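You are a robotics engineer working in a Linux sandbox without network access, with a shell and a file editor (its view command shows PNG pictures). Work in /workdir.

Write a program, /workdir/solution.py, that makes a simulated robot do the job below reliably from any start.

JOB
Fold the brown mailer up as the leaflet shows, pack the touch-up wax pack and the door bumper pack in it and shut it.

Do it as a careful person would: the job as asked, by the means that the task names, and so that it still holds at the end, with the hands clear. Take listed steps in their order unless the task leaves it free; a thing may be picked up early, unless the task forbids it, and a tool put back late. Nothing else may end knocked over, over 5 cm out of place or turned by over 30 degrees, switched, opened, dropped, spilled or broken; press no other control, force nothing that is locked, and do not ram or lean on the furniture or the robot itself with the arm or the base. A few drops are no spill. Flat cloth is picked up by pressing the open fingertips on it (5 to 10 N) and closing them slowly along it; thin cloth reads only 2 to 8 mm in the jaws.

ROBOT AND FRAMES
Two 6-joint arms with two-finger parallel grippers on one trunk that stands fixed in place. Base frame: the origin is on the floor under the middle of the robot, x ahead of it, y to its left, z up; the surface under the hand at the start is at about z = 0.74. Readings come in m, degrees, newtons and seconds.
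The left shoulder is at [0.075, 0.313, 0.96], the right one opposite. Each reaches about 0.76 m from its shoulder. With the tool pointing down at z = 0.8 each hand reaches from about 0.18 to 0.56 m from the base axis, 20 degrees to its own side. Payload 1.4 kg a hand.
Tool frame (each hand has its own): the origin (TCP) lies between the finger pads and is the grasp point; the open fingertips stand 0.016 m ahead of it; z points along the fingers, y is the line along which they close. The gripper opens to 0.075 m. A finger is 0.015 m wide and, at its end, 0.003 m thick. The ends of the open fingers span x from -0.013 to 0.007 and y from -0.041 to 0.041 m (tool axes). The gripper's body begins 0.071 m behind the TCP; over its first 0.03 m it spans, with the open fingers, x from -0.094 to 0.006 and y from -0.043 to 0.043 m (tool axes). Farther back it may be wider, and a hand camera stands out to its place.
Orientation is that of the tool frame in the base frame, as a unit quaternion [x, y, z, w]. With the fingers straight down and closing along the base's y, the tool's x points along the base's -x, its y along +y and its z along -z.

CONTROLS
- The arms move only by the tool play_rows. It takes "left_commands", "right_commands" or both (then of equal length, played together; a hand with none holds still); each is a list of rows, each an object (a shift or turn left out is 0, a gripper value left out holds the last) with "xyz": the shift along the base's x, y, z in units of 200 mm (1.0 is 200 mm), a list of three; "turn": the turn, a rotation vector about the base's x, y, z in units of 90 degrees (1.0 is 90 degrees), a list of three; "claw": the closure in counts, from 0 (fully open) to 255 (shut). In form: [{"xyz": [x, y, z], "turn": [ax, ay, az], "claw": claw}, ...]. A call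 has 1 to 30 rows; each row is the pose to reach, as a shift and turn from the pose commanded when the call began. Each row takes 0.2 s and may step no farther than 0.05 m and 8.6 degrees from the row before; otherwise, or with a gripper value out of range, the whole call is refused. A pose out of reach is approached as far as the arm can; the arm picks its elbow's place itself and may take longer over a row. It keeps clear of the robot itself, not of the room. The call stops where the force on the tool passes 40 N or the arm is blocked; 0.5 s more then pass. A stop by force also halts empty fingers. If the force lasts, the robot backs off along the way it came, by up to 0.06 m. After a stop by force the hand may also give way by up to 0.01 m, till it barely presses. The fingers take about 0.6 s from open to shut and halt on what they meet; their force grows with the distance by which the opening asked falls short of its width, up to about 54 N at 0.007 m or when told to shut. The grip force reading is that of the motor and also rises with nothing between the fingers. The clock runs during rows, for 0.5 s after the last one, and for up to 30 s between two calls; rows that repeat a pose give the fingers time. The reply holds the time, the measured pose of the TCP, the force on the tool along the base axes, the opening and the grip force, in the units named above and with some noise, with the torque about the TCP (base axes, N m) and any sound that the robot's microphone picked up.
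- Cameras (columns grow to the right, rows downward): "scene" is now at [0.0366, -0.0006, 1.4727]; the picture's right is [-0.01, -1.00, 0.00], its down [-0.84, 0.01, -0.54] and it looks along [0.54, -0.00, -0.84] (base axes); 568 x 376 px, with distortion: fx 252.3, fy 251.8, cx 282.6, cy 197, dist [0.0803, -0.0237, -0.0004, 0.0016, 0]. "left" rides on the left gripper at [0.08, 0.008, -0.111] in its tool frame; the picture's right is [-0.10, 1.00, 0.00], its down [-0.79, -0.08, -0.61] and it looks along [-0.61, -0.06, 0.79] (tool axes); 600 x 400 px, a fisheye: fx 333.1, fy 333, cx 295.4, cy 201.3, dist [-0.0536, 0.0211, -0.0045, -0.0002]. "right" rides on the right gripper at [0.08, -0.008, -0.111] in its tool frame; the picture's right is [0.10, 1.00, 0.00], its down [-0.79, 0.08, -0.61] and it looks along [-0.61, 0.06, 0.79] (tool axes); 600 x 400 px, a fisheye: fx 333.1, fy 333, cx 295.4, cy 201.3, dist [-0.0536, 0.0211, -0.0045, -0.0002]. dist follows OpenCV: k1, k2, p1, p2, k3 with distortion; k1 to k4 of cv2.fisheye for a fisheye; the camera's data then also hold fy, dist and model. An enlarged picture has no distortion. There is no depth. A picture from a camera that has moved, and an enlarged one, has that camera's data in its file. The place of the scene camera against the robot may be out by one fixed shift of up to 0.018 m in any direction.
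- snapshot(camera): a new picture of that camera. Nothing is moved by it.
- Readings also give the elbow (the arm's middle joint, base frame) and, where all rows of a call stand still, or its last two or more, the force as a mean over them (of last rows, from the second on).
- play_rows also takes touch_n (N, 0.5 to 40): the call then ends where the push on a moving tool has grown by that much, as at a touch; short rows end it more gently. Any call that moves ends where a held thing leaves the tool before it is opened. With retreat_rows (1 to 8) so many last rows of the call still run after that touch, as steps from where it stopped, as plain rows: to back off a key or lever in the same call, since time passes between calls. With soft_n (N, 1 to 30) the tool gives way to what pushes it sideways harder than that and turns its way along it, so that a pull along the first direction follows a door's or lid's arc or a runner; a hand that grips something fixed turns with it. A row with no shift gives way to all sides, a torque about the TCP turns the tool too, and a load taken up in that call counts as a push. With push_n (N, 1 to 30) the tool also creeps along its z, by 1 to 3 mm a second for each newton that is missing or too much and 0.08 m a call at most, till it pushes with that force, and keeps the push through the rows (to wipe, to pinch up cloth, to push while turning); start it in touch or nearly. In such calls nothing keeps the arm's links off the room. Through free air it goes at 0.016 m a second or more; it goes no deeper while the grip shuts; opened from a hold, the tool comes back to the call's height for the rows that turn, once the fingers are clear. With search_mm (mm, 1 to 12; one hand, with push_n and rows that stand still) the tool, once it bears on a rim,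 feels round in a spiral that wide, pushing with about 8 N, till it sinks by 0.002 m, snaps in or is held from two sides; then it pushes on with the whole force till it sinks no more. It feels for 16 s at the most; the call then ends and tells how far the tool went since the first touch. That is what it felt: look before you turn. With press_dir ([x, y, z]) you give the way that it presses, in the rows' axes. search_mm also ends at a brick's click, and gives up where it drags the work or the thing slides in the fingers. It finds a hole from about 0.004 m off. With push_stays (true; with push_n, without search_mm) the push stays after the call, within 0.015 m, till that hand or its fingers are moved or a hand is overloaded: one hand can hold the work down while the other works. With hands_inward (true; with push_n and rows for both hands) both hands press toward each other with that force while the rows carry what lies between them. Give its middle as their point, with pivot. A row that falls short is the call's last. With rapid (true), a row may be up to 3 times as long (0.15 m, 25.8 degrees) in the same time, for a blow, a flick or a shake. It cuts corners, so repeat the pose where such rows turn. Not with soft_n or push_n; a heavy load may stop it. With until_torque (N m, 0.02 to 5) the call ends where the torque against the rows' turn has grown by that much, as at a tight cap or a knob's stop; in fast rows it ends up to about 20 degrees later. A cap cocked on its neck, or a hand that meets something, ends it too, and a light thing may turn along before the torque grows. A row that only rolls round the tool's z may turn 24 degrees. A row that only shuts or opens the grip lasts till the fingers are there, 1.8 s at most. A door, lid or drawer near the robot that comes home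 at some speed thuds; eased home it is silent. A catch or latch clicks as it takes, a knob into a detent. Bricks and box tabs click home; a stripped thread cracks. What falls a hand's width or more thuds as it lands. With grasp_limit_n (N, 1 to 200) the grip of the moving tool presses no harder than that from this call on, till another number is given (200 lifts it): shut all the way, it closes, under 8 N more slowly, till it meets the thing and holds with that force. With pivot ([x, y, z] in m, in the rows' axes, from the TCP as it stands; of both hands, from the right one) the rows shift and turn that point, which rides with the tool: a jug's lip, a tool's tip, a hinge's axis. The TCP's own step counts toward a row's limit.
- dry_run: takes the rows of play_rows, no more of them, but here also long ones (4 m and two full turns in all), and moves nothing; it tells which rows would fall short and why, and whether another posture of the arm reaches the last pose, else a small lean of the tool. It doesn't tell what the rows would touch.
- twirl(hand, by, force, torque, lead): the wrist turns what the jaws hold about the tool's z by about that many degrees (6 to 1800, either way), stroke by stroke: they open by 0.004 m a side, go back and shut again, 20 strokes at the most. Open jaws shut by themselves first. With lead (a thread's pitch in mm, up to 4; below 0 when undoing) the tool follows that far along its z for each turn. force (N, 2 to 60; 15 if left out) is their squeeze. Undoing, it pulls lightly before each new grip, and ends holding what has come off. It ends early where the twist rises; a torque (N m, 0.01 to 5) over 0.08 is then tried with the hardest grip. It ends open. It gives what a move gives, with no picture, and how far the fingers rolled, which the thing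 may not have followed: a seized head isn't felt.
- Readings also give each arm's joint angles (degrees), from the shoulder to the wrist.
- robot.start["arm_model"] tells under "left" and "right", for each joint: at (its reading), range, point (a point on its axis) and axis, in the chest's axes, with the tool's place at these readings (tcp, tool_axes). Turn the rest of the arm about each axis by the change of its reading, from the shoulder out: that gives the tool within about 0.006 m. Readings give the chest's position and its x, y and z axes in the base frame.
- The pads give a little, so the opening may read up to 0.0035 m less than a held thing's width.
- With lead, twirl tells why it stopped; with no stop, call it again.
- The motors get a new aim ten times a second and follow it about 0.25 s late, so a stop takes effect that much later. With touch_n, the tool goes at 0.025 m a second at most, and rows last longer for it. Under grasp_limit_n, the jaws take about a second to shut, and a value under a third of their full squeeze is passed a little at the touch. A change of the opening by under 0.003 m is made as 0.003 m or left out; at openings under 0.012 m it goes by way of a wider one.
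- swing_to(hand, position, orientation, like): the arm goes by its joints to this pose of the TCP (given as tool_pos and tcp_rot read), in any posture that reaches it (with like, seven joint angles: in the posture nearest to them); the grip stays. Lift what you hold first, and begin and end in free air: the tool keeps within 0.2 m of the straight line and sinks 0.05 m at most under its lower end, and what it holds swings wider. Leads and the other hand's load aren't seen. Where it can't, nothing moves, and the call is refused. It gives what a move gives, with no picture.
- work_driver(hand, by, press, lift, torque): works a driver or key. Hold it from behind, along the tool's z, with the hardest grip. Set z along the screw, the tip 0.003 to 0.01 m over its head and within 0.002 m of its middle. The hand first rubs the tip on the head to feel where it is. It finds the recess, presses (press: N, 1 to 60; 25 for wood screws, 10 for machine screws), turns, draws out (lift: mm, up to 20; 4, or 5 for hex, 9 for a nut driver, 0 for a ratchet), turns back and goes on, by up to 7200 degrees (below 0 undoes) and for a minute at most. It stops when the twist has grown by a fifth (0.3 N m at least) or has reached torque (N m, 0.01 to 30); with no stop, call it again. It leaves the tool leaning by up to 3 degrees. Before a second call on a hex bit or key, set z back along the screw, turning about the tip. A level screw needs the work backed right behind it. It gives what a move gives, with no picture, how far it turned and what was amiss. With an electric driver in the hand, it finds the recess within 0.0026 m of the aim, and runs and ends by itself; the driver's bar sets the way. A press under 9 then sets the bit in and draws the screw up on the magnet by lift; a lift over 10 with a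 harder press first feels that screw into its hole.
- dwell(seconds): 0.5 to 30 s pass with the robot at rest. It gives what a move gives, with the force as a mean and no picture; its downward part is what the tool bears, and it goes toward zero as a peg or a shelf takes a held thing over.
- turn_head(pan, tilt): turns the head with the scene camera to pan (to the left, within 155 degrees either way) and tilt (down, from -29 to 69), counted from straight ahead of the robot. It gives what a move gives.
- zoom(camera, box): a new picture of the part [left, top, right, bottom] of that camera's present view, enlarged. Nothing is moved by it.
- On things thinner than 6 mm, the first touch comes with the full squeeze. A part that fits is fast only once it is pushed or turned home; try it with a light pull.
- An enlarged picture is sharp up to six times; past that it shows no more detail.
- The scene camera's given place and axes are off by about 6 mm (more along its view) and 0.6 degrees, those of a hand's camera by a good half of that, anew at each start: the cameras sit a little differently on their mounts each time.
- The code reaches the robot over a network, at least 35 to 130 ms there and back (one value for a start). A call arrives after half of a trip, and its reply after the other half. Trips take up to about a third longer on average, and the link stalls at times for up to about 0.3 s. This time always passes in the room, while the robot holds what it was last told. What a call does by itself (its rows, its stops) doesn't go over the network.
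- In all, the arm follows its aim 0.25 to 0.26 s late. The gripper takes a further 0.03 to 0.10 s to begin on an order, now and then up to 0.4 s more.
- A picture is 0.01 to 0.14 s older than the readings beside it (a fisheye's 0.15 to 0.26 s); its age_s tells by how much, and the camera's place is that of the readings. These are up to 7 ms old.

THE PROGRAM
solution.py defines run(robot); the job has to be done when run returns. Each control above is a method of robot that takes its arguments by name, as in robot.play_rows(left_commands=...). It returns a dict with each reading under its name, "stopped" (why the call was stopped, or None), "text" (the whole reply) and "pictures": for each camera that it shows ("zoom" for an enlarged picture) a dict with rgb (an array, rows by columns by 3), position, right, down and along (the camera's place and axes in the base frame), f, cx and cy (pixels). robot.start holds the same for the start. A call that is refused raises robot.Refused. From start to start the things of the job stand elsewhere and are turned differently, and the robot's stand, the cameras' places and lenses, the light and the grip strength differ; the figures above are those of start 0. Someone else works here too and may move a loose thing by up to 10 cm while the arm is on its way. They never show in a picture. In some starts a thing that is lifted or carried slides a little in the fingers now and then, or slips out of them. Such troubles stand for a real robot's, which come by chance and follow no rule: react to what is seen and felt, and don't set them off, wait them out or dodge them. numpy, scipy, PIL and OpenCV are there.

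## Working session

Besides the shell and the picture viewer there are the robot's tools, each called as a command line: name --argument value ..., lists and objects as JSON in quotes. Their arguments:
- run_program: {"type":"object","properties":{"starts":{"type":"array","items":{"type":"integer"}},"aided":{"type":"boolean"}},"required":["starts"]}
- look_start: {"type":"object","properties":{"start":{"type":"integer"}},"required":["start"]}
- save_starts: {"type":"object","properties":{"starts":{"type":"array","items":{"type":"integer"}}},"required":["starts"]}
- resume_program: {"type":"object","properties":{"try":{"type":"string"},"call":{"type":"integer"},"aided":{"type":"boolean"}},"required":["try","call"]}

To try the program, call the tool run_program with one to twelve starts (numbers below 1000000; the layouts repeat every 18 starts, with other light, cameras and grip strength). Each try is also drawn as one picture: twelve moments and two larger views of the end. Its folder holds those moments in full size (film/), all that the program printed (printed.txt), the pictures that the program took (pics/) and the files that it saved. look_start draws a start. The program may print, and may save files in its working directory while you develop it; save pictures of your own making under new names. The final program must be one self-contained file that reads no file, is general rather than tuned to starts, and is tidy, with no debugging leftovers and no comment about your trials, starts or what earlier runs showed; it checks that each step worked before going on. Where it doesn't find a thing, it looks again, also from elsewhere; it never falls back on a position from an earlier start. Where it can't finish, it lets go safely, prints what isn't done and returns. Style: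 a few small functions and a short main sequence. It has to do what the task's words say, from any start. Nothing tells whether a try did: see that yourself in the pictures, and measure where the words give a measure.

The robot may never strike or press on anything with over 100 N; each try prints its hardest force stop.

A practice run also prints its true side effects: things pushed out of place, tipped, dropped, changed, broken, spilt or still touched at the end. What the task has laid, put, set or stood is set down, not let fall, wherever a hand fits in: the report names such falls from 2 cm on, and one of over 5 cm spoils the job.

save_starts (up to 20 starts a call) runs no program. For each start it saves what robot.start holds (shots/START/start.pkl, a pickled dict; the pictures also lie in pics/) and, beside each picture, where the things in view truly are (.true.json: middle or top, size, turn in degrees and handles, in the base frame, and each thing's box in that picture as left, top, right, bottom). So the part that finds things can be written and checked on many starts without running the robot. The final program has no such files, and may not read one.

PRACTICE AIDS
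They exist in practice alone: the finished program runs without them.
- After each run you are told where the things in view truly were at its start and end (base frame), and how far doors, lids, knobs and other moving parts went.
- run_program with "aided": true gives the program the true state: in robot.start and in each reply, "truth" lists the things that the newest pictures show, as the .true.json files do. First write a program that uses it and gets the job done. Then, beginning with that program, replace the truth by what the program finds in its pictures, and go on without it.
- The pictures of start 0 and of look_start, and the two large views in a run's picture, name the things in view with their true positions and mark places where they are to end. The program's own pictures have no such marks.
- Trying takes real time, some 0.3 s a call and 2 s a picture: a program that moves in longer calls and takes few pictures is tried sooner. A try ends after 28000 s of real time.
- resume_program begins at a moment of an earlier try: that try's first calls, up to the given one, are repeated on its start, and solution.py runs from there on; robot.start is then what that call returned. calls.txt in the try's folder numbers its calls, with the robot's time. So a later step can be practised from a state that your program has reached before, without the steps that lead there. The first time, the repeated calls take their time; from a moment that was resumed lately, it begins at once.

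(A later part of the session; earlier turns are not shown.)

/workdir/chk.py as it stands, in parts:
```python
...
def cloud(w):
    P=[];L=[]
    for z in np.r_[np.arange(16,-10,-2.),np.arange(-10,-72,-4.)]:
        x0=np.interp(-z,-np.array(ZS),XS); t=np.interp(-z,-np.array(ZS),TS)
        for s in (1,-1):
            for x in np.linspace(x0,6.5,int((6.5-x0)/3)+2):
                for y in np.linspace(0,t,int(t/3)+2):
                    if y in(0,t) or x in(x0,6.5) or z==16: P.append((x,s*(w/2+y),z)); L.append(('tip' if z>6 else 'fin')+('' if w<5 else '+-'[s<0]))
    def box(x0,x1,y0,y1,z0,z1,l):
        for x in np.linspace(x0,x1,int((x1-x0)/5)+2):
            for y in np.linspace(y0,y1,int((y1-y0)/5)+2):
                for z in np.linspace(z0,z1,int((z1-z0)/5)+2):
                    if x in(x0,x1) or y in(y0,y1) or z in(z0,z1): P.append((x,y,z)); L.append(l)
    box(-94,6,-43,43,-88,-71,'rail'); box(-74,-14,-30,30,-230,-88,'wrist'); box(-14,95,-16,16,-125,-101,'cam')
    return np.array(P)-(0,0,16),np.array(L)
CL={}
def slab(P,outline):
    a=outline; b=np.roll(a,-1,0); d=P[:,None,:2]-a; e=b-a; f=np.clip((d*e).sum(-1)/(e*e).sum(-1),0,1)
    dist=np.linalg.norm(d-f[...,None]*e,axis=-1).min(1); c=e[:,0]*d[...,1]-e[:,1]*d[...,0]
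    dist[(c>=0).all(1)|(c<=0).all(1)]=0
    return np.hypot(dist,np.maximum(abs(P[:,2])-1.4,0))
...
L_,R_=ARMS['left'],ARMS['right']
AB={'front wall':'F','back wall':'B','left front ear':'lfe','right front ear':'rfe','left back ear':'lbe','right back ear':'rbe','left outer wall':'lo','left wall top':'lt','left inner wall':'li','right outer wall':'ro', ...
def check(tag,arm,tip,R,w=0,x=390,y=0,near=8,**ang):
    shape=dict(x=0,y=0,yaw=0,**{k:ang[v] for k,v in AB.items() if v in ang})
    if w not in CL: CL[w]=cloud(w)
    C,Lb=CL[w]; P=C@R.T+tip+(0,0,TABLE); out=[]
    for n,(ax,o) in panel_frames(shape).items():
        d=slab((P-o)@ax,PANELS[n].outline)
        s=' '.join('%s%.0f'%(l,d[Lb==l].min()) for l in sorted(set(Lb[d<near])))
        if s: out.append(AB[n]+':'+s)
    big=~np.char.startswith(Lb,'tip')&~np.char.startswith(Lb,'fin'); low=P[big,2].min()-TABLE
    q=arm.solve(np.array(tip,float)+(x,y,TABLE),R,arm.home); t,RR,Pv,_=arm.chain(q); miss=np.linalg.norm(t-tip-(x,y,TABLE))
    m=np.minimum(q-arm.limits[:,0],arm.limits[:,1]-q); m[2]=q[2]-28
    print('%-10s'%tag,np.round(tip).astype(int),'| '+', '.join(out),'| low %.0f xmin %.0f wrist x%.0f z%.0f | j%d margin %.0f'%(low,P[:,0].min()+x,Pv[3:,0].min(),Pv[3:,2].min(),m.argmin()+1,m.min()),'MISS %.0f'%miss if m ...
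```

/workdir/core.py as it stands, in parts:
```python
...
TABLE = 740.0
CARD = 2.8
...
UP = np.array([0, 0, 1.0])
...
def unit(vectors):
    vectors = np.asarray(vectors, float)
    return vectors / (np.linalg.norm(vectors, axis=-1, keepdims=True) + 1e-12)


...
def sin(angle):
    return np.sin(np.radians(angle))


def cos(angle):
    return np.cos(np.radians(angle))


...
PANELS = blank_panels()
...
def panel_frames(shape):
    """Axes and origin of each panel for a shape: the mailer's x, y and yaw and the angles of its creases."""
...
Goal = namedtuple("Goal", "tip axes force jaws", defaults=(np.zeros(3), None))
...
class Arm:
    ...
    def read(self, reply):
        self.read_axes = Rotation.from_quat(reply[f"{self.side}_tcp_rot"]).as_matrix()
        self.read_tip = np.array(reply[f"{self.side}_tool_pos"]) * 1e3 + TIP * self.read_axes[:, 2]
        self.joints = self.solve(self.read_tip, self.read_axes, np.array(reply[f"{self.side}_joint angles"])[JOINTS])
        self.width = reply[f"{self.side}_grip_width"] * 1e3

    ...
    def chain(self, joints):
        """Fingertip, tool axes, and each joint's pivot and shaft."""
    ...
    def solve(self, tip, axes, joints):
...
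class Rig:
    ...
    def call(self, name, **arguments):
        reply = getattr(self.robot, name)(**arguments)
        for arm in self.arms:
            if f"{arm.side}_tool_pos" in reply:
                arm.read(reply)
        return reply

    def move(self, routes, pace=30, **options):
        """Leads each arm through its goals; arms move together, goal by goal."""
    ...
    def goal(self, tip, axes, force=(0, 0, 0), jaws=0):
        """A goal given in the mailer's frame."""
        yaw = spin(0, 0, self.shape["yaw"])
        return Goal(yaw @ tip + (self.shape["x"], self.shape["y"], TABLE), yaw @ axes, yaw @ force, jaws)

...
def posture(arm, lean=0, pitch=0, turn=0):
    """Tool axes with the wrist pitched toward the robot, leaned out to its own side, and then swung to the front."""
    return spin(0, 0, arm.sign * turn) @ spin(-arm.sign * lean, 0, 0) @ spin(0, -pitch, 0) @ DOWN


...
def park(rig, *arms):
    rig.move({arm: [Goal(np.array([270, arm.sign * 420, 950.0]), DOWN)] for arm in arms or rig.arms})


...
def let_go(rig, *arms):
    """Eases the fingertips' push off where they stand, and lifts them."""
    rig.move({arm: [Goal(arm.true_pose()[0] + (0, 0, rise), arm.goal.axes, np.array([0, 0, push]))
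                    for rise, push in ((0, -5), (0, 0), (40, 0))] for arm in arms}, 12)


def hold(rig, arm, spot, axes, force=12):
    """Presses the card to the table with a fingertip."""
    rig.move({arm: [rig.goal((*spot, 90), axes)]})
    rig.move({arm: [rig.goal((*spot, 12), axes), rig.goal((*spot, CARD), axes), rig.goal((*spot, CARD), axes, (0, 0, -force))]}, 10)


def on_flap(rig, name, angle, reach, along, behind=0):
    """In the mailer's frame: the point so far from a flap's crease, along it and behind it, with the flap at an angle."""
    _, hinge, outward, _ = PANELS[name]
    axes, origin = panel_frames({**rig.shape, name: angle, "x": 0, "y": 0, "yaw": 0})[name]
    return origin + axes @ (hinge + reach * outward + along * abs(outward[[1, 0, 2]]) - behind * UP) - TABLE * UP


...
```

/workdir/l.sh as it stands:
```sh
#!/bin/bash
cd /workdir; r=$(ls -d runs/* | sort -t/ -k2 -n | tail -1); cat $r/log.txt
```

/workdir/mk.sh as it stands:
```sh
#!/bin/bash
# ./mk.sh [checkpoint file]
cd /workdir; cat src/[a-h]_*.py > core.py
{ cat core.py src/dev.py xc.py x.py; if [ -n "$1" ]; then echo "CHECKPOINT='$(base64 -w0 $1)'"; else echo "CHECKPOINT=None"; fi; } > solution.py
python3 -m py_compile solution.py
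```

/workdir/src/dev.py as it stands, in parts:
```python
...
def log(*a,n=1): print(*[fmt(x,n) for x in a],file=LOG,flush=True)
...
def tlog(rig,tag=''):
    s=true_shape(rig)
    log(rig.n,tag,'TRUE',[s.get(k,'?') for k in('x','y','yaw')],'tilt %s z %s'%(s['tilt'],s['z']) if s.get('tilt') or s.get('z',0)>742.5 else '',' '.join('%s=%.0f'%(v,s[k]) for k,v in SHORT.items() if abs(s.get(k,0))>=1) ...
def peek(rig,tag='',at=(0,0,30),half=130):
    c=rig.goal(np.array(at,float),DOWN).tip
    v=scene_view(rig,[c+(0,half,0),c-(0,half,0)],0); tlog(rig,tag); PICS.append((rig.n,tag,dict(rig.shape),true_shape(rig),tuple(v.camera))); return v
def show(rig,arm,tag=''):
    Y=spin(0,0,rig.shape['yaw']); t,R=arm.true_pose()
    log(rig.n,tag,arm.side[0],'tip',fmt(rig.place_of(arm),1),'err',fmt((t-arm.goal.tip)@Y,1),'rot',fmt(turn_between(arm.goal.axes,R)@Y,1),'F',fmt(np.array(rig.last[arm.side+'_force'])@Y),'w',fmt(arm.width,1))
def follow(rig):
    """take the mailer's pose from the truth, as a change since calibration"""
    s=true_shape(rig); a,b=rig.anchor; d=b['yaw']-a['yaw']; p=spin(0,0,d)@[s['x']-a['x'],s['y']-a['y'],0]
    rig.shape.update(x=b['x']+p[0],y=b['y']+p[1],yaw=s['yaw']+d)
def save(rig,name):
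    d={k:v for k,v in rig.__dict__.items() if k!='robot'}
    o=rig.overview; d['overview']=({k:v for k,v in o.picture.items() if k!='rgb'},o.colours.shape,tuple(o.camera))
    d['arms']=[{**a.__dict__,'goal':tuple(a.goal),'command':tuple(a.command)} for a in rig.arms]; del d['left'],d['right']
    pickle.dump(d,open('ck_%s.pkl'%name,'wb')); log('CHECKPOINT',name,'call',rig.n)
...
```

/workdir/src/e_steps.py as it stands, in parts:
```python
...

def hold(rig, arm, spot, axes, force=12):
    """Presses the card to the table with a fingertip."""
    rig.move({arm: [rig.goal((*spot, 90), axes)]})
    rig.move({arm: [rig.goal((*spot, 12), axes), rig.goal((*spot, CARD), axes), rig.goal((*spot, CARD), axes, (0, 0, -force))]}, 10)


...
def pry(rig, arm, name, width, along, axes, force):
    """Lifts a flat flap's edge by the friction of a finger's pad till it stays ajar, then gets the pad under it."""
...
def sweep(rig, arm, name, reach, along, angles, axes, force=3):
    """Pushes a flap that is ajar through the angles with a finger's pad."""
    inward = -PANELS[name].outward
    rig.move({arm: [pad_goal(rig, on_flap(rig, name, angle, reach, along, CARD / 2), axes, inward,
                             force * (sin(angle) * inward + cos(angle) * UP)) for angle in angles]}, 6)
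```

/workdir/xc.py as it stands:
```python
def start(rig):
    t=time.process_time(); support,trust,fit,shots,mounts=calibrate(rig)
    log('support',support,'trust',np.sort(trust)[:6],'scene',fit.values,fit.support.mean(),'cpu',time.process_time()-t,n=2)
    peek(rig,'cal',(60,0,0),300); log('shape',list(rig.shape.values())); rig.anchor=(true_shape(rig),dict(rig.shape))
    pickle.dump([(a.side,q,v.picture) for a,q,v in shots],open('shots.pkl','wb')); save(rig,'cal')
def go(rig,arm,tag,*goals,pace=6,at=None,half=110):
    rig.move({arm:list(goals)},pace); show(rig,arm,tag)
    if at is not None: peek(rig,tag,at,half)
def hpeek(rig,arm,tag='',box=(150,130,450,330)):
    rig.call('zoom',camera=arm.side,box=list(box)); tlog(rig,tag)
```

View /workdir/tmp/a.png

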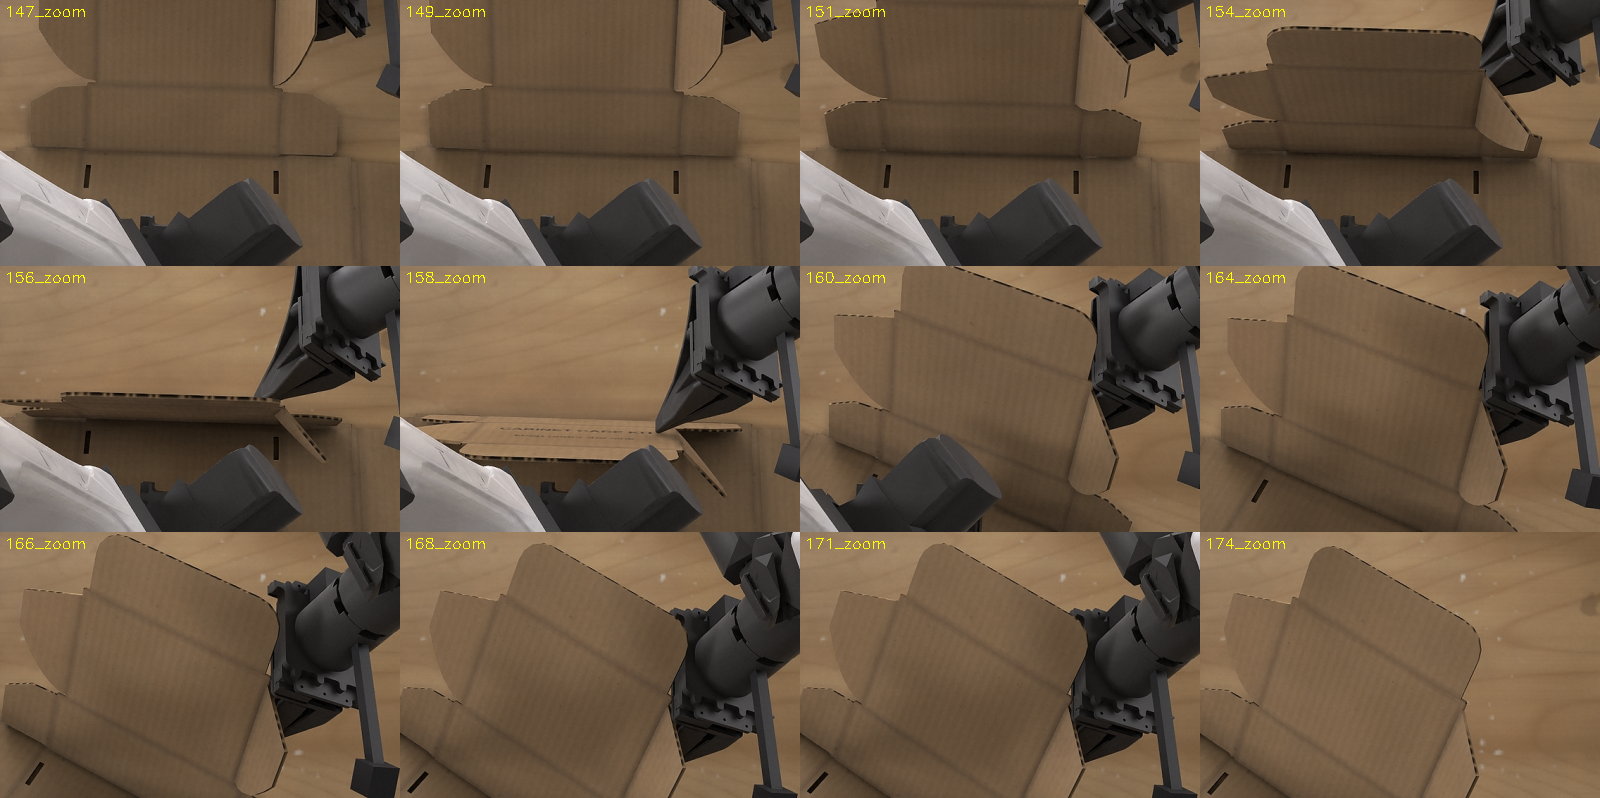

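```bash
cd /workdir
cat > x.py <<'E'
def experiment(rig):
    L,R=rig.arms; at=(40,0,70); G=rig.goal
    follow(rig); log(list(rig.shape.values()))
    rig.move({R:[R.goal]},grasp_limit_n=200)
    hold(rig,L,(-15,135),posture(L,38,0,0),20); show(rig,L,'hold')
    def push(a,behind,lean,v=-60,f=1.5,r=105):
        return G(on_flap(rig,'back wall',a,r,v,behind),posture(R,lean,0,0),f*np.array([-sin(a),0,cos(a)]))
    g=push(32,28,55,-150,0)
    go(rig,R,'near',Goal(g.tip+(0,-20,80),g.axes,jaws=0),g,pace=25)
    go(rig,R,'in',push(32,28,55,-60,0))
    for a,b,lean in (50,20,55),(70,12,52),(90,6,50),(110,4,45),(125,3,40),(135,3,35),(143,3,30):
        go(rig,R,'a%d'%a,push(a,b,lean),at=at,half=200)
    rig.call('dwell',seconds=8); peek(rig,'dwell',at,200)
    rig.move({R:[push(a,5,lean,f=0) for a,lean in ((125,35),(105,45),(85,50),(70,50))]+[push(70,15,50,-170,0)]},10)
    let_go(rig,L); park(rig); peek(rig,'rest',at,200); save(rig,'back')
E
./mk.sh runs/027_start11/ck_rest.pkl
```

```text
(no output)
```

resume_program --try "027_start11" --call 109 --aided true

```text
start 11: the program ran to its end; ended at 227 s after 25 calls; force stops 0; side effects: none; picture: runs/029_start11/film.png
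truly, at the start (base frame, m): brown mailer middle [0.404, -0.057, 0.741], turned -54.0 degrees; touch-up wax pack middle [0.473, 0.249, 0.749], turned 162.0 degrees; brown mailer inside top [0.407, -0.055, 0.743], turned -54.0 degrees; door bumper pack middle [0.513, -0.408, 0.749], turned 157.0 degrees; black bar pull middle [0.531, 0.65, 0.825], turned -95.0 degrees; cabinet hinge carton middle [0.37, 0.73, 0.832], turned 180.0 degrees; brown mailer right front ear middle [0.402, -0.201, 0.741], turned to -0.0 degrees (shut 90.0, open 0.0); brown mailer left lid wing middle [0.482, 0.131, 0.741], turned to 0.0 degrees (shut 90.0, open 0.0); brown mailer left inner wall middle [0.289, 0.099, 0.741], turned to 0.0 degrees (shut 90.0, open 0.0)
truly, at the end (base frame, m): brown mailer middle [0.378, 0.011, 0.742], turned -92.0 degrees; touch-up wax pack middle [0.473, 0.249, 0.749], turned 162.0 degrees; brown mailer inside top [0.382, 0.011, 0.743], turned -92.0 degrees; door bumper pack middle [0.513, -0.408, 0.749], turned 157.0 degrees; brown mailer right inner wall middle [0.372, -0.183, 0.742], turned to 0.1 degrees (shut 90.0, open 0.0); brown mailer left inner wall middle [0.384, 0.205, 0.742], turned to 0.0 degrees (shut 90.0, open 0.0); cabinet hinge carton middle [0.37, 0.73, 0.832], turned 180.0 degrees; brown mailer right wall top middle [0.373, -0.149, 0.742], turned to -0.0 degrees (shut 90.0, open 0.0); brown mailer left wall top middle [0.383, 0.171, 0.742], turned to 0.4 degrees (shut 90.0, open 0.0); brown mailer right lid wing middle [0.432, -0.089, 0.861], turned to 46.7 degrees (shut 90.0, open 0.0); black bar pull middle [0.531, 0.65, 0.825], turned -95.0 degrees; brown mailer left front ear middle [0.295, 0.129, 0.742], turned to 1.4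 degrees (shut 90.0, open 0.0); brown mailer right outer wall middle [0.374, -0.114, 0.742], turned to 0.0 degrees (shut 90.0, open 0.0); brown mailer left lid wing middle [0.455, 0.114, 0.858], turned to 0.1 degrees (shut 90.0, open 0.0); brown mailer right front ear middle [0.287, -0.101, 0.742], turned to 0.0 degrees (shut 90.0, open 0.0); brown mailer left outer wall middle [0.382, 0.136, 0.742], turned to -0.0 degrees (shut 90.0, open 0.0)
truly, parts that move: brown mailer right front ear turns from 90 (shut) to 0 (open) degrees: -0 at the start, -0 to -0 on the way, 0 at the end; brown mailer left lid wing turns from 90 (shut) to 0 (open) degrees: 0 at the start, 0 to 0.1 on the way, 0.1 at the end; brown mailer left inner wall turns from 90 (shut) to 0 (open) degrees: 0 at the start, 0 to 0 on the way, 0 at the end; brown mailer right inner wall turns from 90 (shut) to 0 (open) degrees: 0 at the start, 0 to 0.1 on the way, 0.1 at the end; brown mailer right wall top turns from 90 (shut) to 0 (open) degrees: -0 at the start, -0 to -0 on the way, -0 at the end; brown mailer left wall top turns from 90 (shut) to 0 (open) degrees: -0 at the start, -0 to 0.4 on the way, 0.4 at the end; brown mailer left front ear turns from 90 (shut) to 0 (open) degrees: 0.1 at the start, 0.1 to 3.8 on the way, 1.4 at the end; brown mailer right outer wall turns from 90 (shut) to 0 (open) degrees: 0 at the start, -0.2 to 0 on the way, 0 at the end
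```

```bash
cd /workdir; ./l.sh; python3 tools.py last 4 360 -8:
```

```text
366.8 0.0 -4.1 75 0
112 hold l tip -16.1 138.2 2.2 err -1.1 3.2 -0.6 rot 0.9 -0.2 -0.0 F -1 2 23 w 0.0
113 near r tip 158.4 -149.8 32.0 err -2.1 0.2 -1.3 rot -0.4 0.5 0.2 F -5 -0 2 w 0.0
114 in r tip 161.4 -61.1 33.6 err 0.9 -1.1 0.3 rot -0.1 0.2 -0.1 F -5 -3 2 w 0.0
115 a50 r tip 135.3 -59.9 65.3 err -4.1 0.1 -3.6 rot -0.0 1.2 0.0 F 7 -1 -0 w 0.0
116 a50 TRUE 378 12 -2 tilt 3 z 747.0 B=44 lfe=3 lo=3 rw=50 T=-1
117 a70 r tip 100.4 -58.8 91.9 err -3.4 1.2 -4.1 rot 0.3 1.2 -0.1 F 7 1 -2 w 0.0
118 a70 TRUE 378 12 -2 tilt 4 z 748.0 B=67 lfe=4 lbe=-3 lo=4 L=2 rw=47 T=-1
119 a90 r tip 62.7 -59.8 100.5 err 0.1 0.2 -5.9 rot -0.4 0.1 -0.0 F 7 1 -5 w 0.0
120 a90 TRUE 378 12 -2 tilt 3 z 746.0 B=89 lfe=2 lbe=-3 lo=3 L=3 rw=47 T=-1
121 a110 r tip 24.9 -59.9 100.2 err 0.5 0.1 -1.2 rot 0.1 0.1 -0.0 F 7 1 -2 w 0.0
122 a110 TRUE 378 11 -2  B=110 lfe=1 lbe=-1 L=3 rw=47 T=-1
123 a125 r tip -3.5 -59.7 87.6 err -2.3 0.3 -1.5 rot 0.1 0.4 -0.2 F 6 0 -0 w 0.0
124 a125 TRUE 378 11 -2  B=127 lfe=1 lbe=-1 L=3 rw=47 T=-1
125 a135 r tip -17.2 -60.8 76.9 err -1.7 -0.8 -0.9 rot 0.1 0.8 -0.2 F 4 -0 -0 w 0.0
126 a135 TRUE 378 11 -2  B=135 lfe=1 lbe=-1 L=6 rw=47 T=-1
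127 a143 r tip -23.0 -58.7 68.3 err 2.5 1.3 1.3 rot 0.6 0.1 -0.6 F 5 -0 3 w 0.0
128 a143 TRUE 378 11 -2  B=139 lfe=1 lbe=-5 rbe=-4 L=11 rw=47
130 dwell TRUE 378 11 -2  B=140 lfe=1 lbe=-7 rbe=-7 L=10 rw=47
134 rest TRUE 378 11 -2  lfe=1 rw=47
CHECKPOINT back call 134
runs/029_start11 8
```

View /workdir/tmp/a.png

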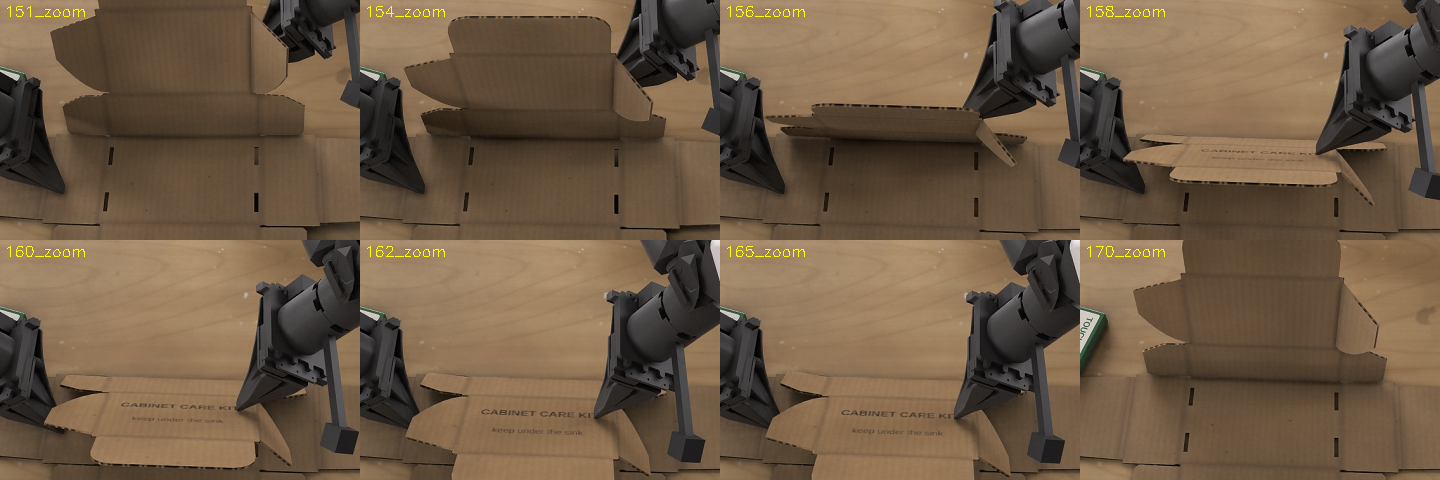

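```bash
cd /workdir
python3 - <<'E'
import re
s=open('src/e_steps.py').read()
s=s.replace('''def hold(rig, arm, spot, axes, force=12):
    """Presses the card to the table with a fingertip."""
    rig.move({arm: [rig.goal((*spot, 90), axes)]})
    rig.move({arm: [rig.goal((*spot, 12), axes), rig.goal((*spot, CARD), axes), rig.goal((*spot, CARD), axes, (0, 0, -force))]}, 10)
''','''def hold(rig, arm, spot, axes, force=(0, 0, -20)):
    """Presses the card to the table with a fingertip."""
    rig.move({arm: [rig.goal((*spot, 110), axes)]})
    rig.move({arm: [rig.goal((*spot, 12), axes), *(rig.goal((*spot, CARD), axes, push) for push in (0 * UP, -8 * UP, force))]}, 10)
''')
open('src/e_steps.py','w').write(s)
E
cat >> xc.py <<'E'
def wide(rig,tag=''):
    rig.call('zoom',camera='scene',box=[150,60,420,240]); tlog(rig,tag)
E
cat > x.py <<'E'
def experiment(rig):
    L,R=rig.arms; at=(-30,0,30); G=rig.goal; F='front wall'
    wide(rig); follow(rig); rig.shape.update({'back wall':83,'right lid wing':47}); log(list(rig.shape.values()))
    hold(rig,L,(18,62),posture(L,0,30,-90),(-3,0,-22)); show(rig,L,'hold')
    ax=posture(R,-10,25,-90)
    pry(rig,R,F,62.4,-42,ax,6); peek(rig,'pried',at,200)
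    for aa in (5,20,35),(50,70,90),(110,125),(135,146):
        sweep(rig,R,F,52,-42,aa,ax,2); show(rig,R); peek(rig,'a%d'%aa[-1],at,200)
    rig.call('dwell',seconds=8); peek(rig,'dwell',at,200)
    sweep(rig,R,F,52,-42,(125,105,85,78),ax,0)
    g=R.goal; rig.move({R:[Goal(g.tip+60*UP,g.axes)]})
    let_go(rig,L); rig.move({L:[Goal(L.goal.tip+60*UP,L.goal.axes)]}); park(rig); peek(rig,'rest',at,200); wide(rig); save(rig,'front')
E
./mk.sh runs/029_start11/ck_back.pkl
```

```text
(no output)
```

resume_program --try "029_start11" --call 134 --aided true

```text
start 11: the program ran to its end; ended at 234 s after 3 calls; force stops 1, the hardest at 40 N; side effects: none; picture: runs/030_start11/film.png
truly, at the start (base frame, m): brown mailer middle [0.404, -0.057, 0.741], turned -54.0 degrees; touch-up wax pack middle [0.473, 0.249, 0.749], turned 162.0 degrees; brown mailer inside top [0.407, -0.055, 0.743], turned -54.0 degrees; door bumper pack middle [0.513, -0.408, 0.749], turned 157.0 degrees; black bar pull middle [0.531, 0.65, 0.825], turned -95.0 degrees; cabinet hinge carton middle [0.37, 0.73, 0.832], turned 180.0 degrees; brown mailer right front ear middle [0.402, -0.201, 0.741], turned to -0.0 degrees (shut 90.0, open 0.0); brown mailer left lid wing middle [0.482, 0.131, 0.741], turned to 0.0 degrees (shut 90.0, open 0.0); brown mailer left inner wall middle [0.289, 0.099, 0.741], turned to 0.0 degrees (shut 90.0, open 0.0)
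truly, at the end (base frame, m): brown mailer middle [0.377, 0.007, 0.741], turned -93.0 degrees; touch-up wax pack middle [0.473, 0.249, 0.749], turned 162.0 degrees; brown mailer inside top [0.381, 0.007, 0.743], turned -93.0 degrees; door bumper pack middle [0.513, -0.408, 0.749], turned 157.0 degrees; brown mailer left back ear middle [0.448, 0.119, 0.77], turned to -1.1 degrees (shut 90.0, open 0.0); brown mailer left outer wall middle [0.383, 0.132, 0.742], turned to 0.0 degrees (shut 90.0, open 0.0); brown mailer back wall middle [0.442, 0.004, 0.772], turned to 73.2 degrees (shut 90.0, open 0.0); brown mailer left wall top middle [0.385, 0.167, 0.742], turned to 0.4 degrees (shut 90.0, open 0.0); brown mailer left lid wing middle [0.473, 0.108, 0.855], turned to -1.3 degrees (shut 90.0, open 0.0); brown mailer left front ear middle [0.296, 0.127, 0.742], turned to 1.3 degrees (shut 90.0, open 0.0); brown mailer left inner wall middle [0.387, 0.201, 0.742], turned to 0.0 degrees (shut 90.0, open 0.0); brown mailer lid middle [0.467, 0.003, 0.855], turned to 0.5 degrees (shut 90.0, open 0.0); brown mailer front wall middle [0.289, 0.012, 0.742], turned to 0.0 degrees (shut 90.0, open 0.0); brown mailer right back ear middle [0.437, -0.111, 0.77], turned to -1.1 degrees (shut 90.0, open 0.0); brown mailer right outer wall middle [0.37, -0.117, 0.742], turned to 0.0 degrees (shut 90.0, open 0.0); brown mailer right lid wing middle [0.446, -0.094, 0.86], turned to 46.6 degrees (shut 90.0, open 0.0)
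truly, parts that move: brown mailer right front ear turns from 90 (shut) to 0 (open) degrees: -0 at the start, -0 to -0 on the way, 0 at the end; brown mailer left lid wing turns from 90 (shut) to 0 (open) degrees: 0 at the start, -1.3 to 0.1 on the way, -1.3 at the end; brown mailer left inner wall turns from 90 (shut) to 0 (open) degrees: 0 at the start, 0 to 0 on the way, 0 at the end; brown mailer right inner wall turns from 90 (shut) to 0 (open) degrees: 0 at the start, 0 to 0.1 on the way, 0.1 at the end; brown mailer right wall top turns from 90 (shut) to 0 (open) degrees: -0 at the start, -0 to -0 on the way, -0 at the end; brown mailer left wall top turns from 90 (shut) to 0 (open) degrees: -0 at the start, -0 to 0.4 on the way, 0.4 at the end; brown mailer left front ear turns from 90 (shut) to 0 (open) degrees: 0.1 at the start, 0.1 to 3.8 on the way, 1.3 at the end; brown mailer right outer wall turns from 90 (shut) to 0 (open) degrees: 0 at the start, -0.2 to 0 on the way, 0 at the end
```

```bash
cd /workdir; ./l.sh; python3 tools.py last 4 360 -8:
```

```text
135  TRUE 378 11 -2  lfe=1 rw=47
366.8 -1.0 -4.1 83 0 47
137 play_rows stopped in row 13 (left hand): the force on the tool passed its limit at 40 N (the readings are from after the stop); the commanded pose is now the measured one ['the left forearm leant on something, up to 10 N', 'stops so far: 1, the hardest at 40 N', 'stopped in row 13 (left hand): the force on the tool passed its limit at 40 N (the readings are from after the stop); the commanded pose is now the measured one']
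(rig,L,'hold')
    ~~~~^^^^^^^^^^^^^^^^^^^^^^^^^^^^^^^^^^^^^^^^^^^^^^
  File "solution.py", line 696, in hold
    rig.move({arm: [rig.goal((*spot, 12), axes), *(rig.goal((*spot, CARD), axes, push) for push in (0 * UP, -8 * UP, force))]}, 10)
    ~~~~~~~~^^^^^^^^^^^^^^^^^^^^^^^^^^^^^^^^^^^^^^^^^^^^^^^^^^^^^^^^^^^^^^^^^^^^^^^^^^^^^^^^^^^^^^^^^^^^^^^^^^^^^^^^^^^^^^^^^^^^^^^
  File "solution.py", line 452, in move
    raise Trouble(f"a move was cut short ({reply['stopped'] or 'out of reach'})")
<run_path>.Trouble: a move was cut short (stopped in row 13 (left hand): the force on the tool passed its limit at 40 N (the readings are from after the stop); the commanded pose is now the measured one)

runs/030_start11 2
```

View /workdir/tmp/a.png

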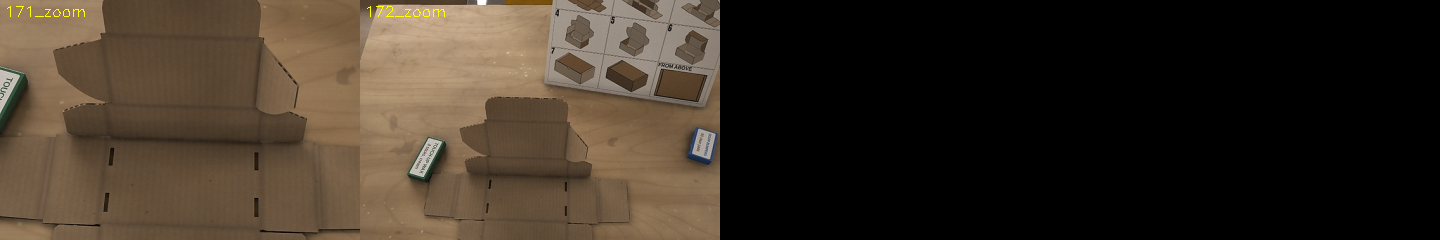

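```bash
cd /workdir; ls runs/030_start11/film runs/028_start11/film | head -40; python3 - <<'E'
from chk import *
np.set_printoptions(precision=1,suppress=True)
for A in L_,R_:
  t,R,P,S=A.chain(A.home); print(A.side,A.home); print((P-t)@R); print(S@R); print(A.limits.T)
E
```

```text
runs/028_start11/film:
00_144s.png
01_153s.png
02_153s.png
03_166s.png
04_178s.png
05_191s.png
06_191s.png
07_202s.png
08_212s.png
09_224s.png
10_224s.png
11_235s.png

runs/030_start11/film:
00_178s.png
01_178s.png
02_189s.png
03_189s.png
04_200s.png
05_200s.png
06_215s.png
07_215s.png
08_227s.png
09_227s.png
10_234s.png
11_234s.png
left [-22.5   6.1  98.4  75.2  90.7 -22.2]
[[ 234.4 -116.5   42.4]
 [ 215.8 -108.5    1.6]
 [ 189.9  -94.3 -260.8]
 [ -43.7    0.9 -256.3]
 [ -80.6   14.9 -182.3]
 [ -44.     0.  -147. ]]
[[-0.  -0.   1. ]
 [ 0.4  0.9  0. ]
 [ 0.4  0.9  0. ]
 [ 0.4  0.9  0. ]
 [-0.9  0.4 -0. ]
 [-0.  -0.  -1. ]]
[[-148.  -88.    2.  -88.    2. -118.]
 [ 173.  118.  175.   88.  178.  118.]]
right [-44.3   4.2  99.2  76.1  90.6 -44. ]
[[ 166.1  206.4   46.7]
 [ 151.8  192.     6. ]
 [ 138.   174.6 -257.1]
 [ -43.4   -0.6 -256.3]
 [ -72.4  -27.5 -182.3]
 [ -43.9   -0.  -147. ]]
[[ 0.  -0.  -1. ]
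 [-0.7  0.7 -0. ]
 [-0.7  0.7 -0. ]
 [-0.7  0.7 -0. ]
 [ 0.7  0.7  0. ]
 [ 0.  -0.   1. ]]
[[-148.  -88.    2.  -88.    2. -118.]
 [ 173.  118.  175.   88.  178.  118.]]
```

View /workdir/runs/030_start11/film.png

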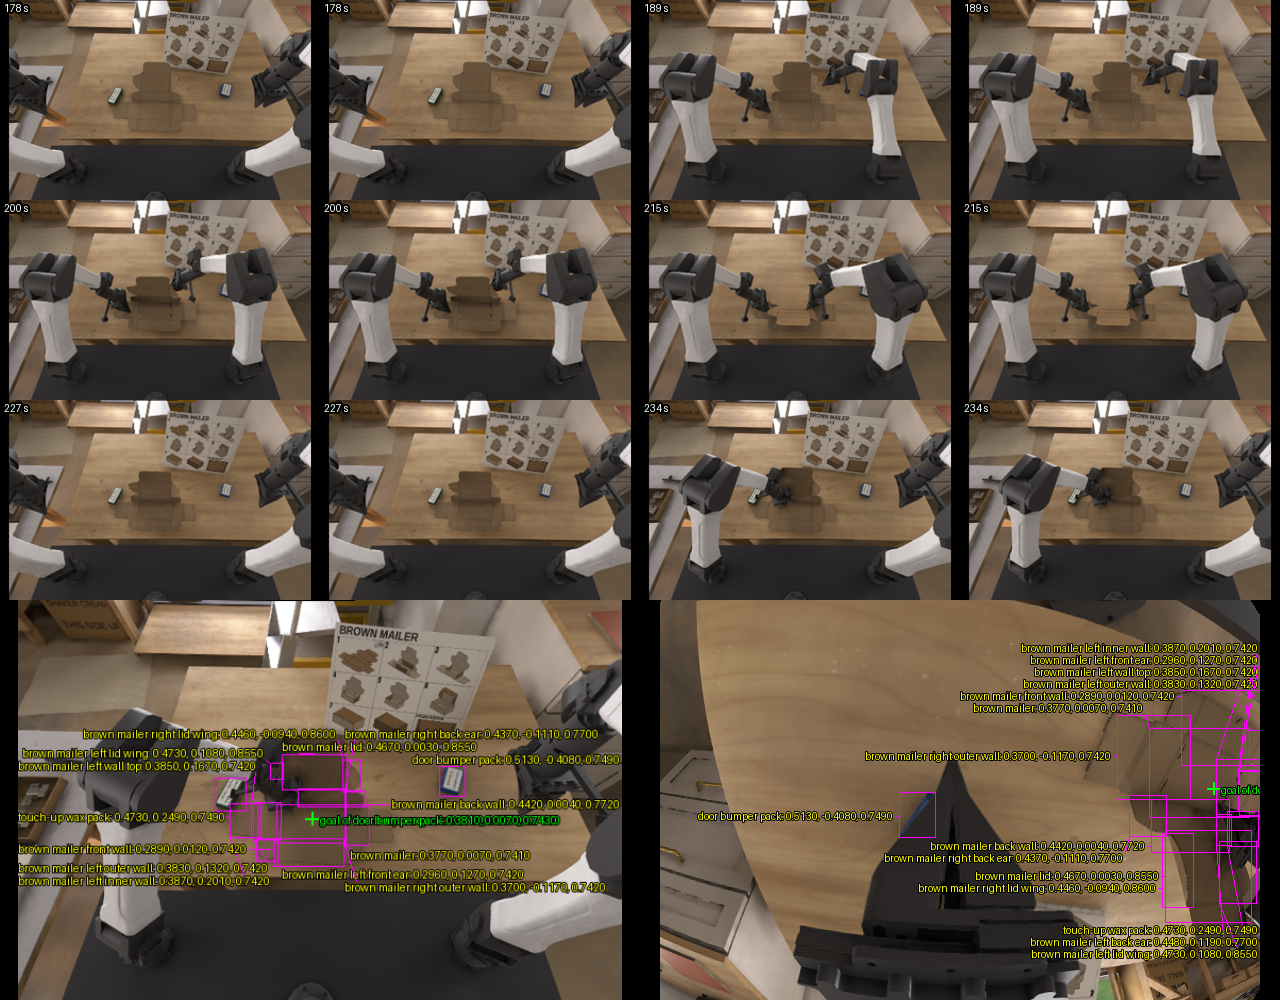

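```bash
cd /workdir; python3 - <<'E'
s=open('chk.py').read()
i=s.index('def check(')
s=s[:i]+'''def tube(a,b,r):
    d=unit(b-a); e=unit(np.cross(d,(.3,.5,.8))); f=np.cross(d,e); n=int(np.linalg.norm(b-a)/8)+2
    ring=np.array([cos(t)*e+sin(t)*f for t in range(0,360,15)])
    return np.vstack([p+r*ring for p in np.linspace(a,b,n)]+[p+r*k*ring for p in (a,b) for k in (.3,.65)])
def body(arm,tip,R,w,x,y):
    if w not in CL: CL[w]=cloud(w)
    C,Lb=CL[w]; o=np.array([x,y,0.]); T=np.array(tip,float)+(x,y,TABLE)
    q=arm.solve(T,R,arm.home); t,RR,Pv,S=arm.chain(q); Pv=Pv-o
    parts=[(C@R.T+T-o,Lb)]
    for l,P in ('m5',tube(Pv[4]-70*S[4],Pv[4]+58*S[4],32)),('m4',tube(Pv[3]-38*S[3],Pv[3]+38*S[3],35)),('fore',tube(Pv[3],Pv[2],33)): parts.append((P,np.full(len(P),l)))
    return np.vstack([p for p,_ in parts]),np.concatenate([l for _,l in parts]),q,np.linalg.norm(t-T)
def check(tag,arm,tip,R,w=0,x=385,y=0,near=8,other=None,**ang):
    shape=dict(x=0,y=0,yaw=0,**{k:ang[v] for k,v in AB.items() if v in ang})
    P,Lb,q,miss=body(arm,tip,R,w,x,y); out=[]
    for n,(ax,o) in panel_frames(shape).items():
        d=slab((P-o)@ax,PANELS[n].outline)
        s=' '.join('%s%.0f'%(l,d[Lb==l].min()) for l in sorted(set(Lb[d<near])))
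        if s: out.append(AB[n]+':'+s)
    if other:
        from scipy.spatial import cKDTree
        Q,Lq,_,_=body(*other,x,y); d,k=cKDTree(Q).query(P); i=d.argmin(); out.append('OTHER %s-%s %.0f'%(Lb[i],Lq[k[i]],d[i]))
    big=~np.char.startswith(Lb,'tip')&~np.char.startswith(Lb,'fin'); low=P[big,2].min()-TABLE
    m=np.minimum(q-arm.limits[:,0],arm.limits[:,1]-q); m[2]=q[2]-40
    print('%-10s'%tag,np.round(tip).astype(int),'| '+', '.join(out),'| low %.0f j%d %.0f'%(low,m.argmin()+1,m.min()),'MISS %.0f'%miss if miss>.5 else '')
def flap(name,angle,reach,along,behind=0,**ang):
    _,hinge,outward,_=PANELS[name]; sh={**dict(x=0,y=0,yaw=0),**{k:ang[v] for k,v in AB.items() if v in ang},name:angle}
    axes,origin=panel_frames(sh)[name]
    return origin+axes@(hinge+reach*outward+along*abs(outward[[1,0,2]])-behind*UP)-TABLE*UP
'''
s=s.replace("box(-74,-14,-30,30,-230,-88,'wrist')","box(-74,-14,-30,30,-150,-88,'wrist')")
open('chk.py','w').write(s)
E
cat > d3.py <<'E'
from chk import *
for a in 70,74,78: check('027 %d'%a,L_,(0,50,3),posture(L_,0,15,-90),x=374,B=a,near=20)
for a in 115,124,128: check('028 %d'%a,L_,(-49,12,3),posture(L_,-30,10,-90),x=367,B=a,L=3,near=20)
for h in 110,60,3: check('030',L_,(18,62,h),posture(L_,0,30,-90),x=367,B=82,near=20)
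print('front hold options')
pr=(R_,(-105,-42,3),posture(R_,-10,25,-90),40); en=(R_,(5,-42,37),posture(R_,-10,25,-90),40)
for tip,p in ((0,70,3),(45,0,0)),((-10,70,3),(45,15,0)),((-10,65,3),(40,20,0)),((0,60,3),(-15,35,-90)),((0,70,3),(50,0,20)):
  for h in 3,60: check(str(p),L_,(*tip[:2],h),posture(L_,*p),B=85,near=20,other=pr)
for tip,p in ((15,135,3),(40,0,0)),((10,145,3),(40,0,0)):
  check(str(p),L_,tip,posture(L_,*p),B=85,F=140,near=20,other=en)
for p,v in ((-10,25,-90),-42),((-25,25,-90),-42),((-20,35,-90),-60):
  check('end'+str(p),R_,(5,v,37),posture(R_,*p),40,B=85,F=140,rw=25,near=20)
for p in (35,20,0),(45,10,0):
  for a in 30,60,90,120,140: check('closed%d'%a+str(p),R_,flap('front wall',a,50,-70,7),posture(R_,*p),0,B=85,F=a,rw=25,near=5)
E
python3 d3.py
```

```text
027 70     [ 0 50  3] | floor:fin8 tip0 | low 85 j4 60 
027 74     [ 0 50  3] | floor:fin8 tip0, L:m518, T:m514 | low 85 j4 60 
027 78     [ 0 50  3] | floor:fin8 tip0, L:m58, T:m51 | low 85 j4 60 
028 115    [-49  12   3] | floor:fin6 tip0, F:fin6 tip4 | low 55 j5 68 
028 124    [-49  12   3] | floor:fin6 tip0, F:fin6 tip4, T:m51 | low 55 j5 68 
028 128    [-49  12   3] | floor:fin6 tip0, F:fin6 tip4, L:rail17, T:m50 rail16 wrist19 | low 55 j5 68 
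030        [ 18  62 110] |  | low 164 j4 52 
030        [18 62 60] | L:rail15, T:m57 rail18, lw:rail12 | low 114 j6 61 
030        [18 62  3] | floor:fin6 tip0, L:m51 rail7, T:m50, lbe:rail15, lw:m55 rail5 | low 57 j6 61 
front hold options
(45, 0, 0) [ 0 70  3] | floor:fin5 tip0, B:fin7, L:fin16 rail19, lbe:fin0 rail6, lw:fin2 rail0 wrist0, lo:fin12 tip15, OTHER rail-fin- 117 | low 34 j5 45 
(45, 0, 0) [ 0 70 60] | L:fin16 rail19, lw:fin0 rail0 wrist0, OTHER tip-fin- 105 | low 91 j5 45 
(45, 15, 0) [-10  70   3] | floor:fin3 tip0, lbe:fin6, lw:fin3 rail6, lo:fin11 tip14, OTHER rail-fin- 97 | low 31 j5 53 
(45, 15, 0) [-10  70  60] | lw:fin5 rail10, OTHER fin-fin- 94 | low 88 j5 53 
(40, 20, 0) [-10  65   3] | floor:fin3 tip0, lbe:fin16, lw:fin10 rail15, lo:fin16 tip19, OTHER rail-fin- 82 | low 36 j4 61 
(40, 20, 0) [-10  65  60] | lw:fin14 rail19, OTHER fin-fin- 84 | low 93 j5 62 
(-15, 35, -90) [ 0 60  3] | floor:fin4 tip0, lo:fin20, OTHER rail-fin- 22 | low 39 j6 61 
(-15, 35, -90) [ 0 60 60] | OTHER rail-m5 35 | low 96 j6 61 
(50, 0, 20) [ 0 70  3] | floor:fin4 tip0, lbe:fin3, lw:rail11, lo:fin7 tip12, OTHER cam-fin- 103 | low 26 j5 49 
(50, 0, 20) [ 0 70 60] | lw:fin0 rail2, OTHER fin-fin- 102 | low 83 j5 49 
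(40, 0, 0) [ 15 135   3] | lbe:fin10, lo:fin5 tip0, lt:fin12 tip14, li:fin16, OTHER rail-fin- 153 | low 42 j5 48 
(40, 0, 0) [ 10 145   3] | lo:fin5 tip0, lt:fin6 tip5, li:fin10 tip11, OTHER rail-fin- 162 | low 42 j5 48 
end(-10, 25, -90) [  5 -42  37] | F:fin+2 tip+0, T:m56 | low 99 j6 65 
end(-25, 25, -90) [  5 -42  37] | F:fin+0 tip+0 | low 88 j6 65 
end(-20, 35, -90) [  5 -60  37] | F:fin+0 tip+0, rfe:fin+14 | low 70 j6 60 
closed30(35, 20, 0) [-103  -70   20] | F:fin0 tip0, rfe:fin4 | low 61 j4 57 
closed60(35, 20, 0) [-88 -70  41] | F:fin0 tip0, rfe:fin4 | low 82 j4 66 
closed90(35, 20, 0) [-64 -70  51] | F:fin0 tip0 | low 92 j5 69 
closed120(35, 20, 0) [-38 -70  48] | F:fin2 tip2 | low 89 j5 68 
closed140(35, 20, 0) [-23 -70  39] | F:tip3, rw:fin3 | low 80 j5 67 
closed30(45, 10, 0) [-103  -70   20] | F:fin0 tip0, rfe:fin0 | low 50 j5 53 
closed60(45, 10, 0) [-88 -70  41] | F:fin0 tip0, rfe:fin0 | low 71 j5 52 
closed90(45, 10, 0) [-64 -70  51] | F:fin0 tip0, rfe:fin1 | low 81 j5 51 
closed120(45, 10, 0) [-38 -70  48] | F:fin0 tip0, rfe:fin5, rw:fin2 rail5 | low 78 j5 51 
closed140(45, 10, 0) [-23 -70  39] | F:fin3 tip2, rw:fin0 rail0 | low 68 j5 50 
```

```bash
cd /workdir
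cat > x.py <<'E'
def experiment(rig):
    L,R=rig.arms; at=(-30,0,30); G=rig.goal; F='front wall'
    wide(rig); follow(rig); rig.shape.update({'back wall':83,'right lid wing':47}); log(list(rig.shape.values()))
    hold(rig,L,(-15,62),posture(L,38,22,0),(-3,0,-20)); show(rig,L,'hold')
    ax=posture(R,-10,25,-90)
    pry(rig,R,F,62.4,-42,ax,6); peek(rig,'pried',at,200)
    let_go(rig,L); hold(rig,L,(10,140),posture(L,40,0,0)); peek(rig,'rehold',at,200)
    for aa,lean in ((5,20,35),-10),((50,70,90),-15),((110,125),-22),((135,146),-25):
        ax=posture(R,lean,25,-90); sweep(rig,R,F,52,-42,aa,ax,2); show(rig,R); peek(rig,'a%d'%aa[-1],at,200)
    rig.call('dwell',seconds=8); peek(rig,'dwell',at,200)
    sweep(rig,R,F,52,-42,(125,105,85,78),posture(R,-15,25,-90),0)
    g=R.goal; rig.move({R:[Goal(g.tip+60*UP,g.axes)]})
    let_go(rig,L); park(rig); peek(rig,'rest',at,200); wide(rig); save(rig,'front')
E
sed -i "s/box=\[150,60,420,240\]/box=[110,100,460,333]/" xc.py
./mk.sh runs/029_start11/ck_back.pkl
```

```text
(no output)
```

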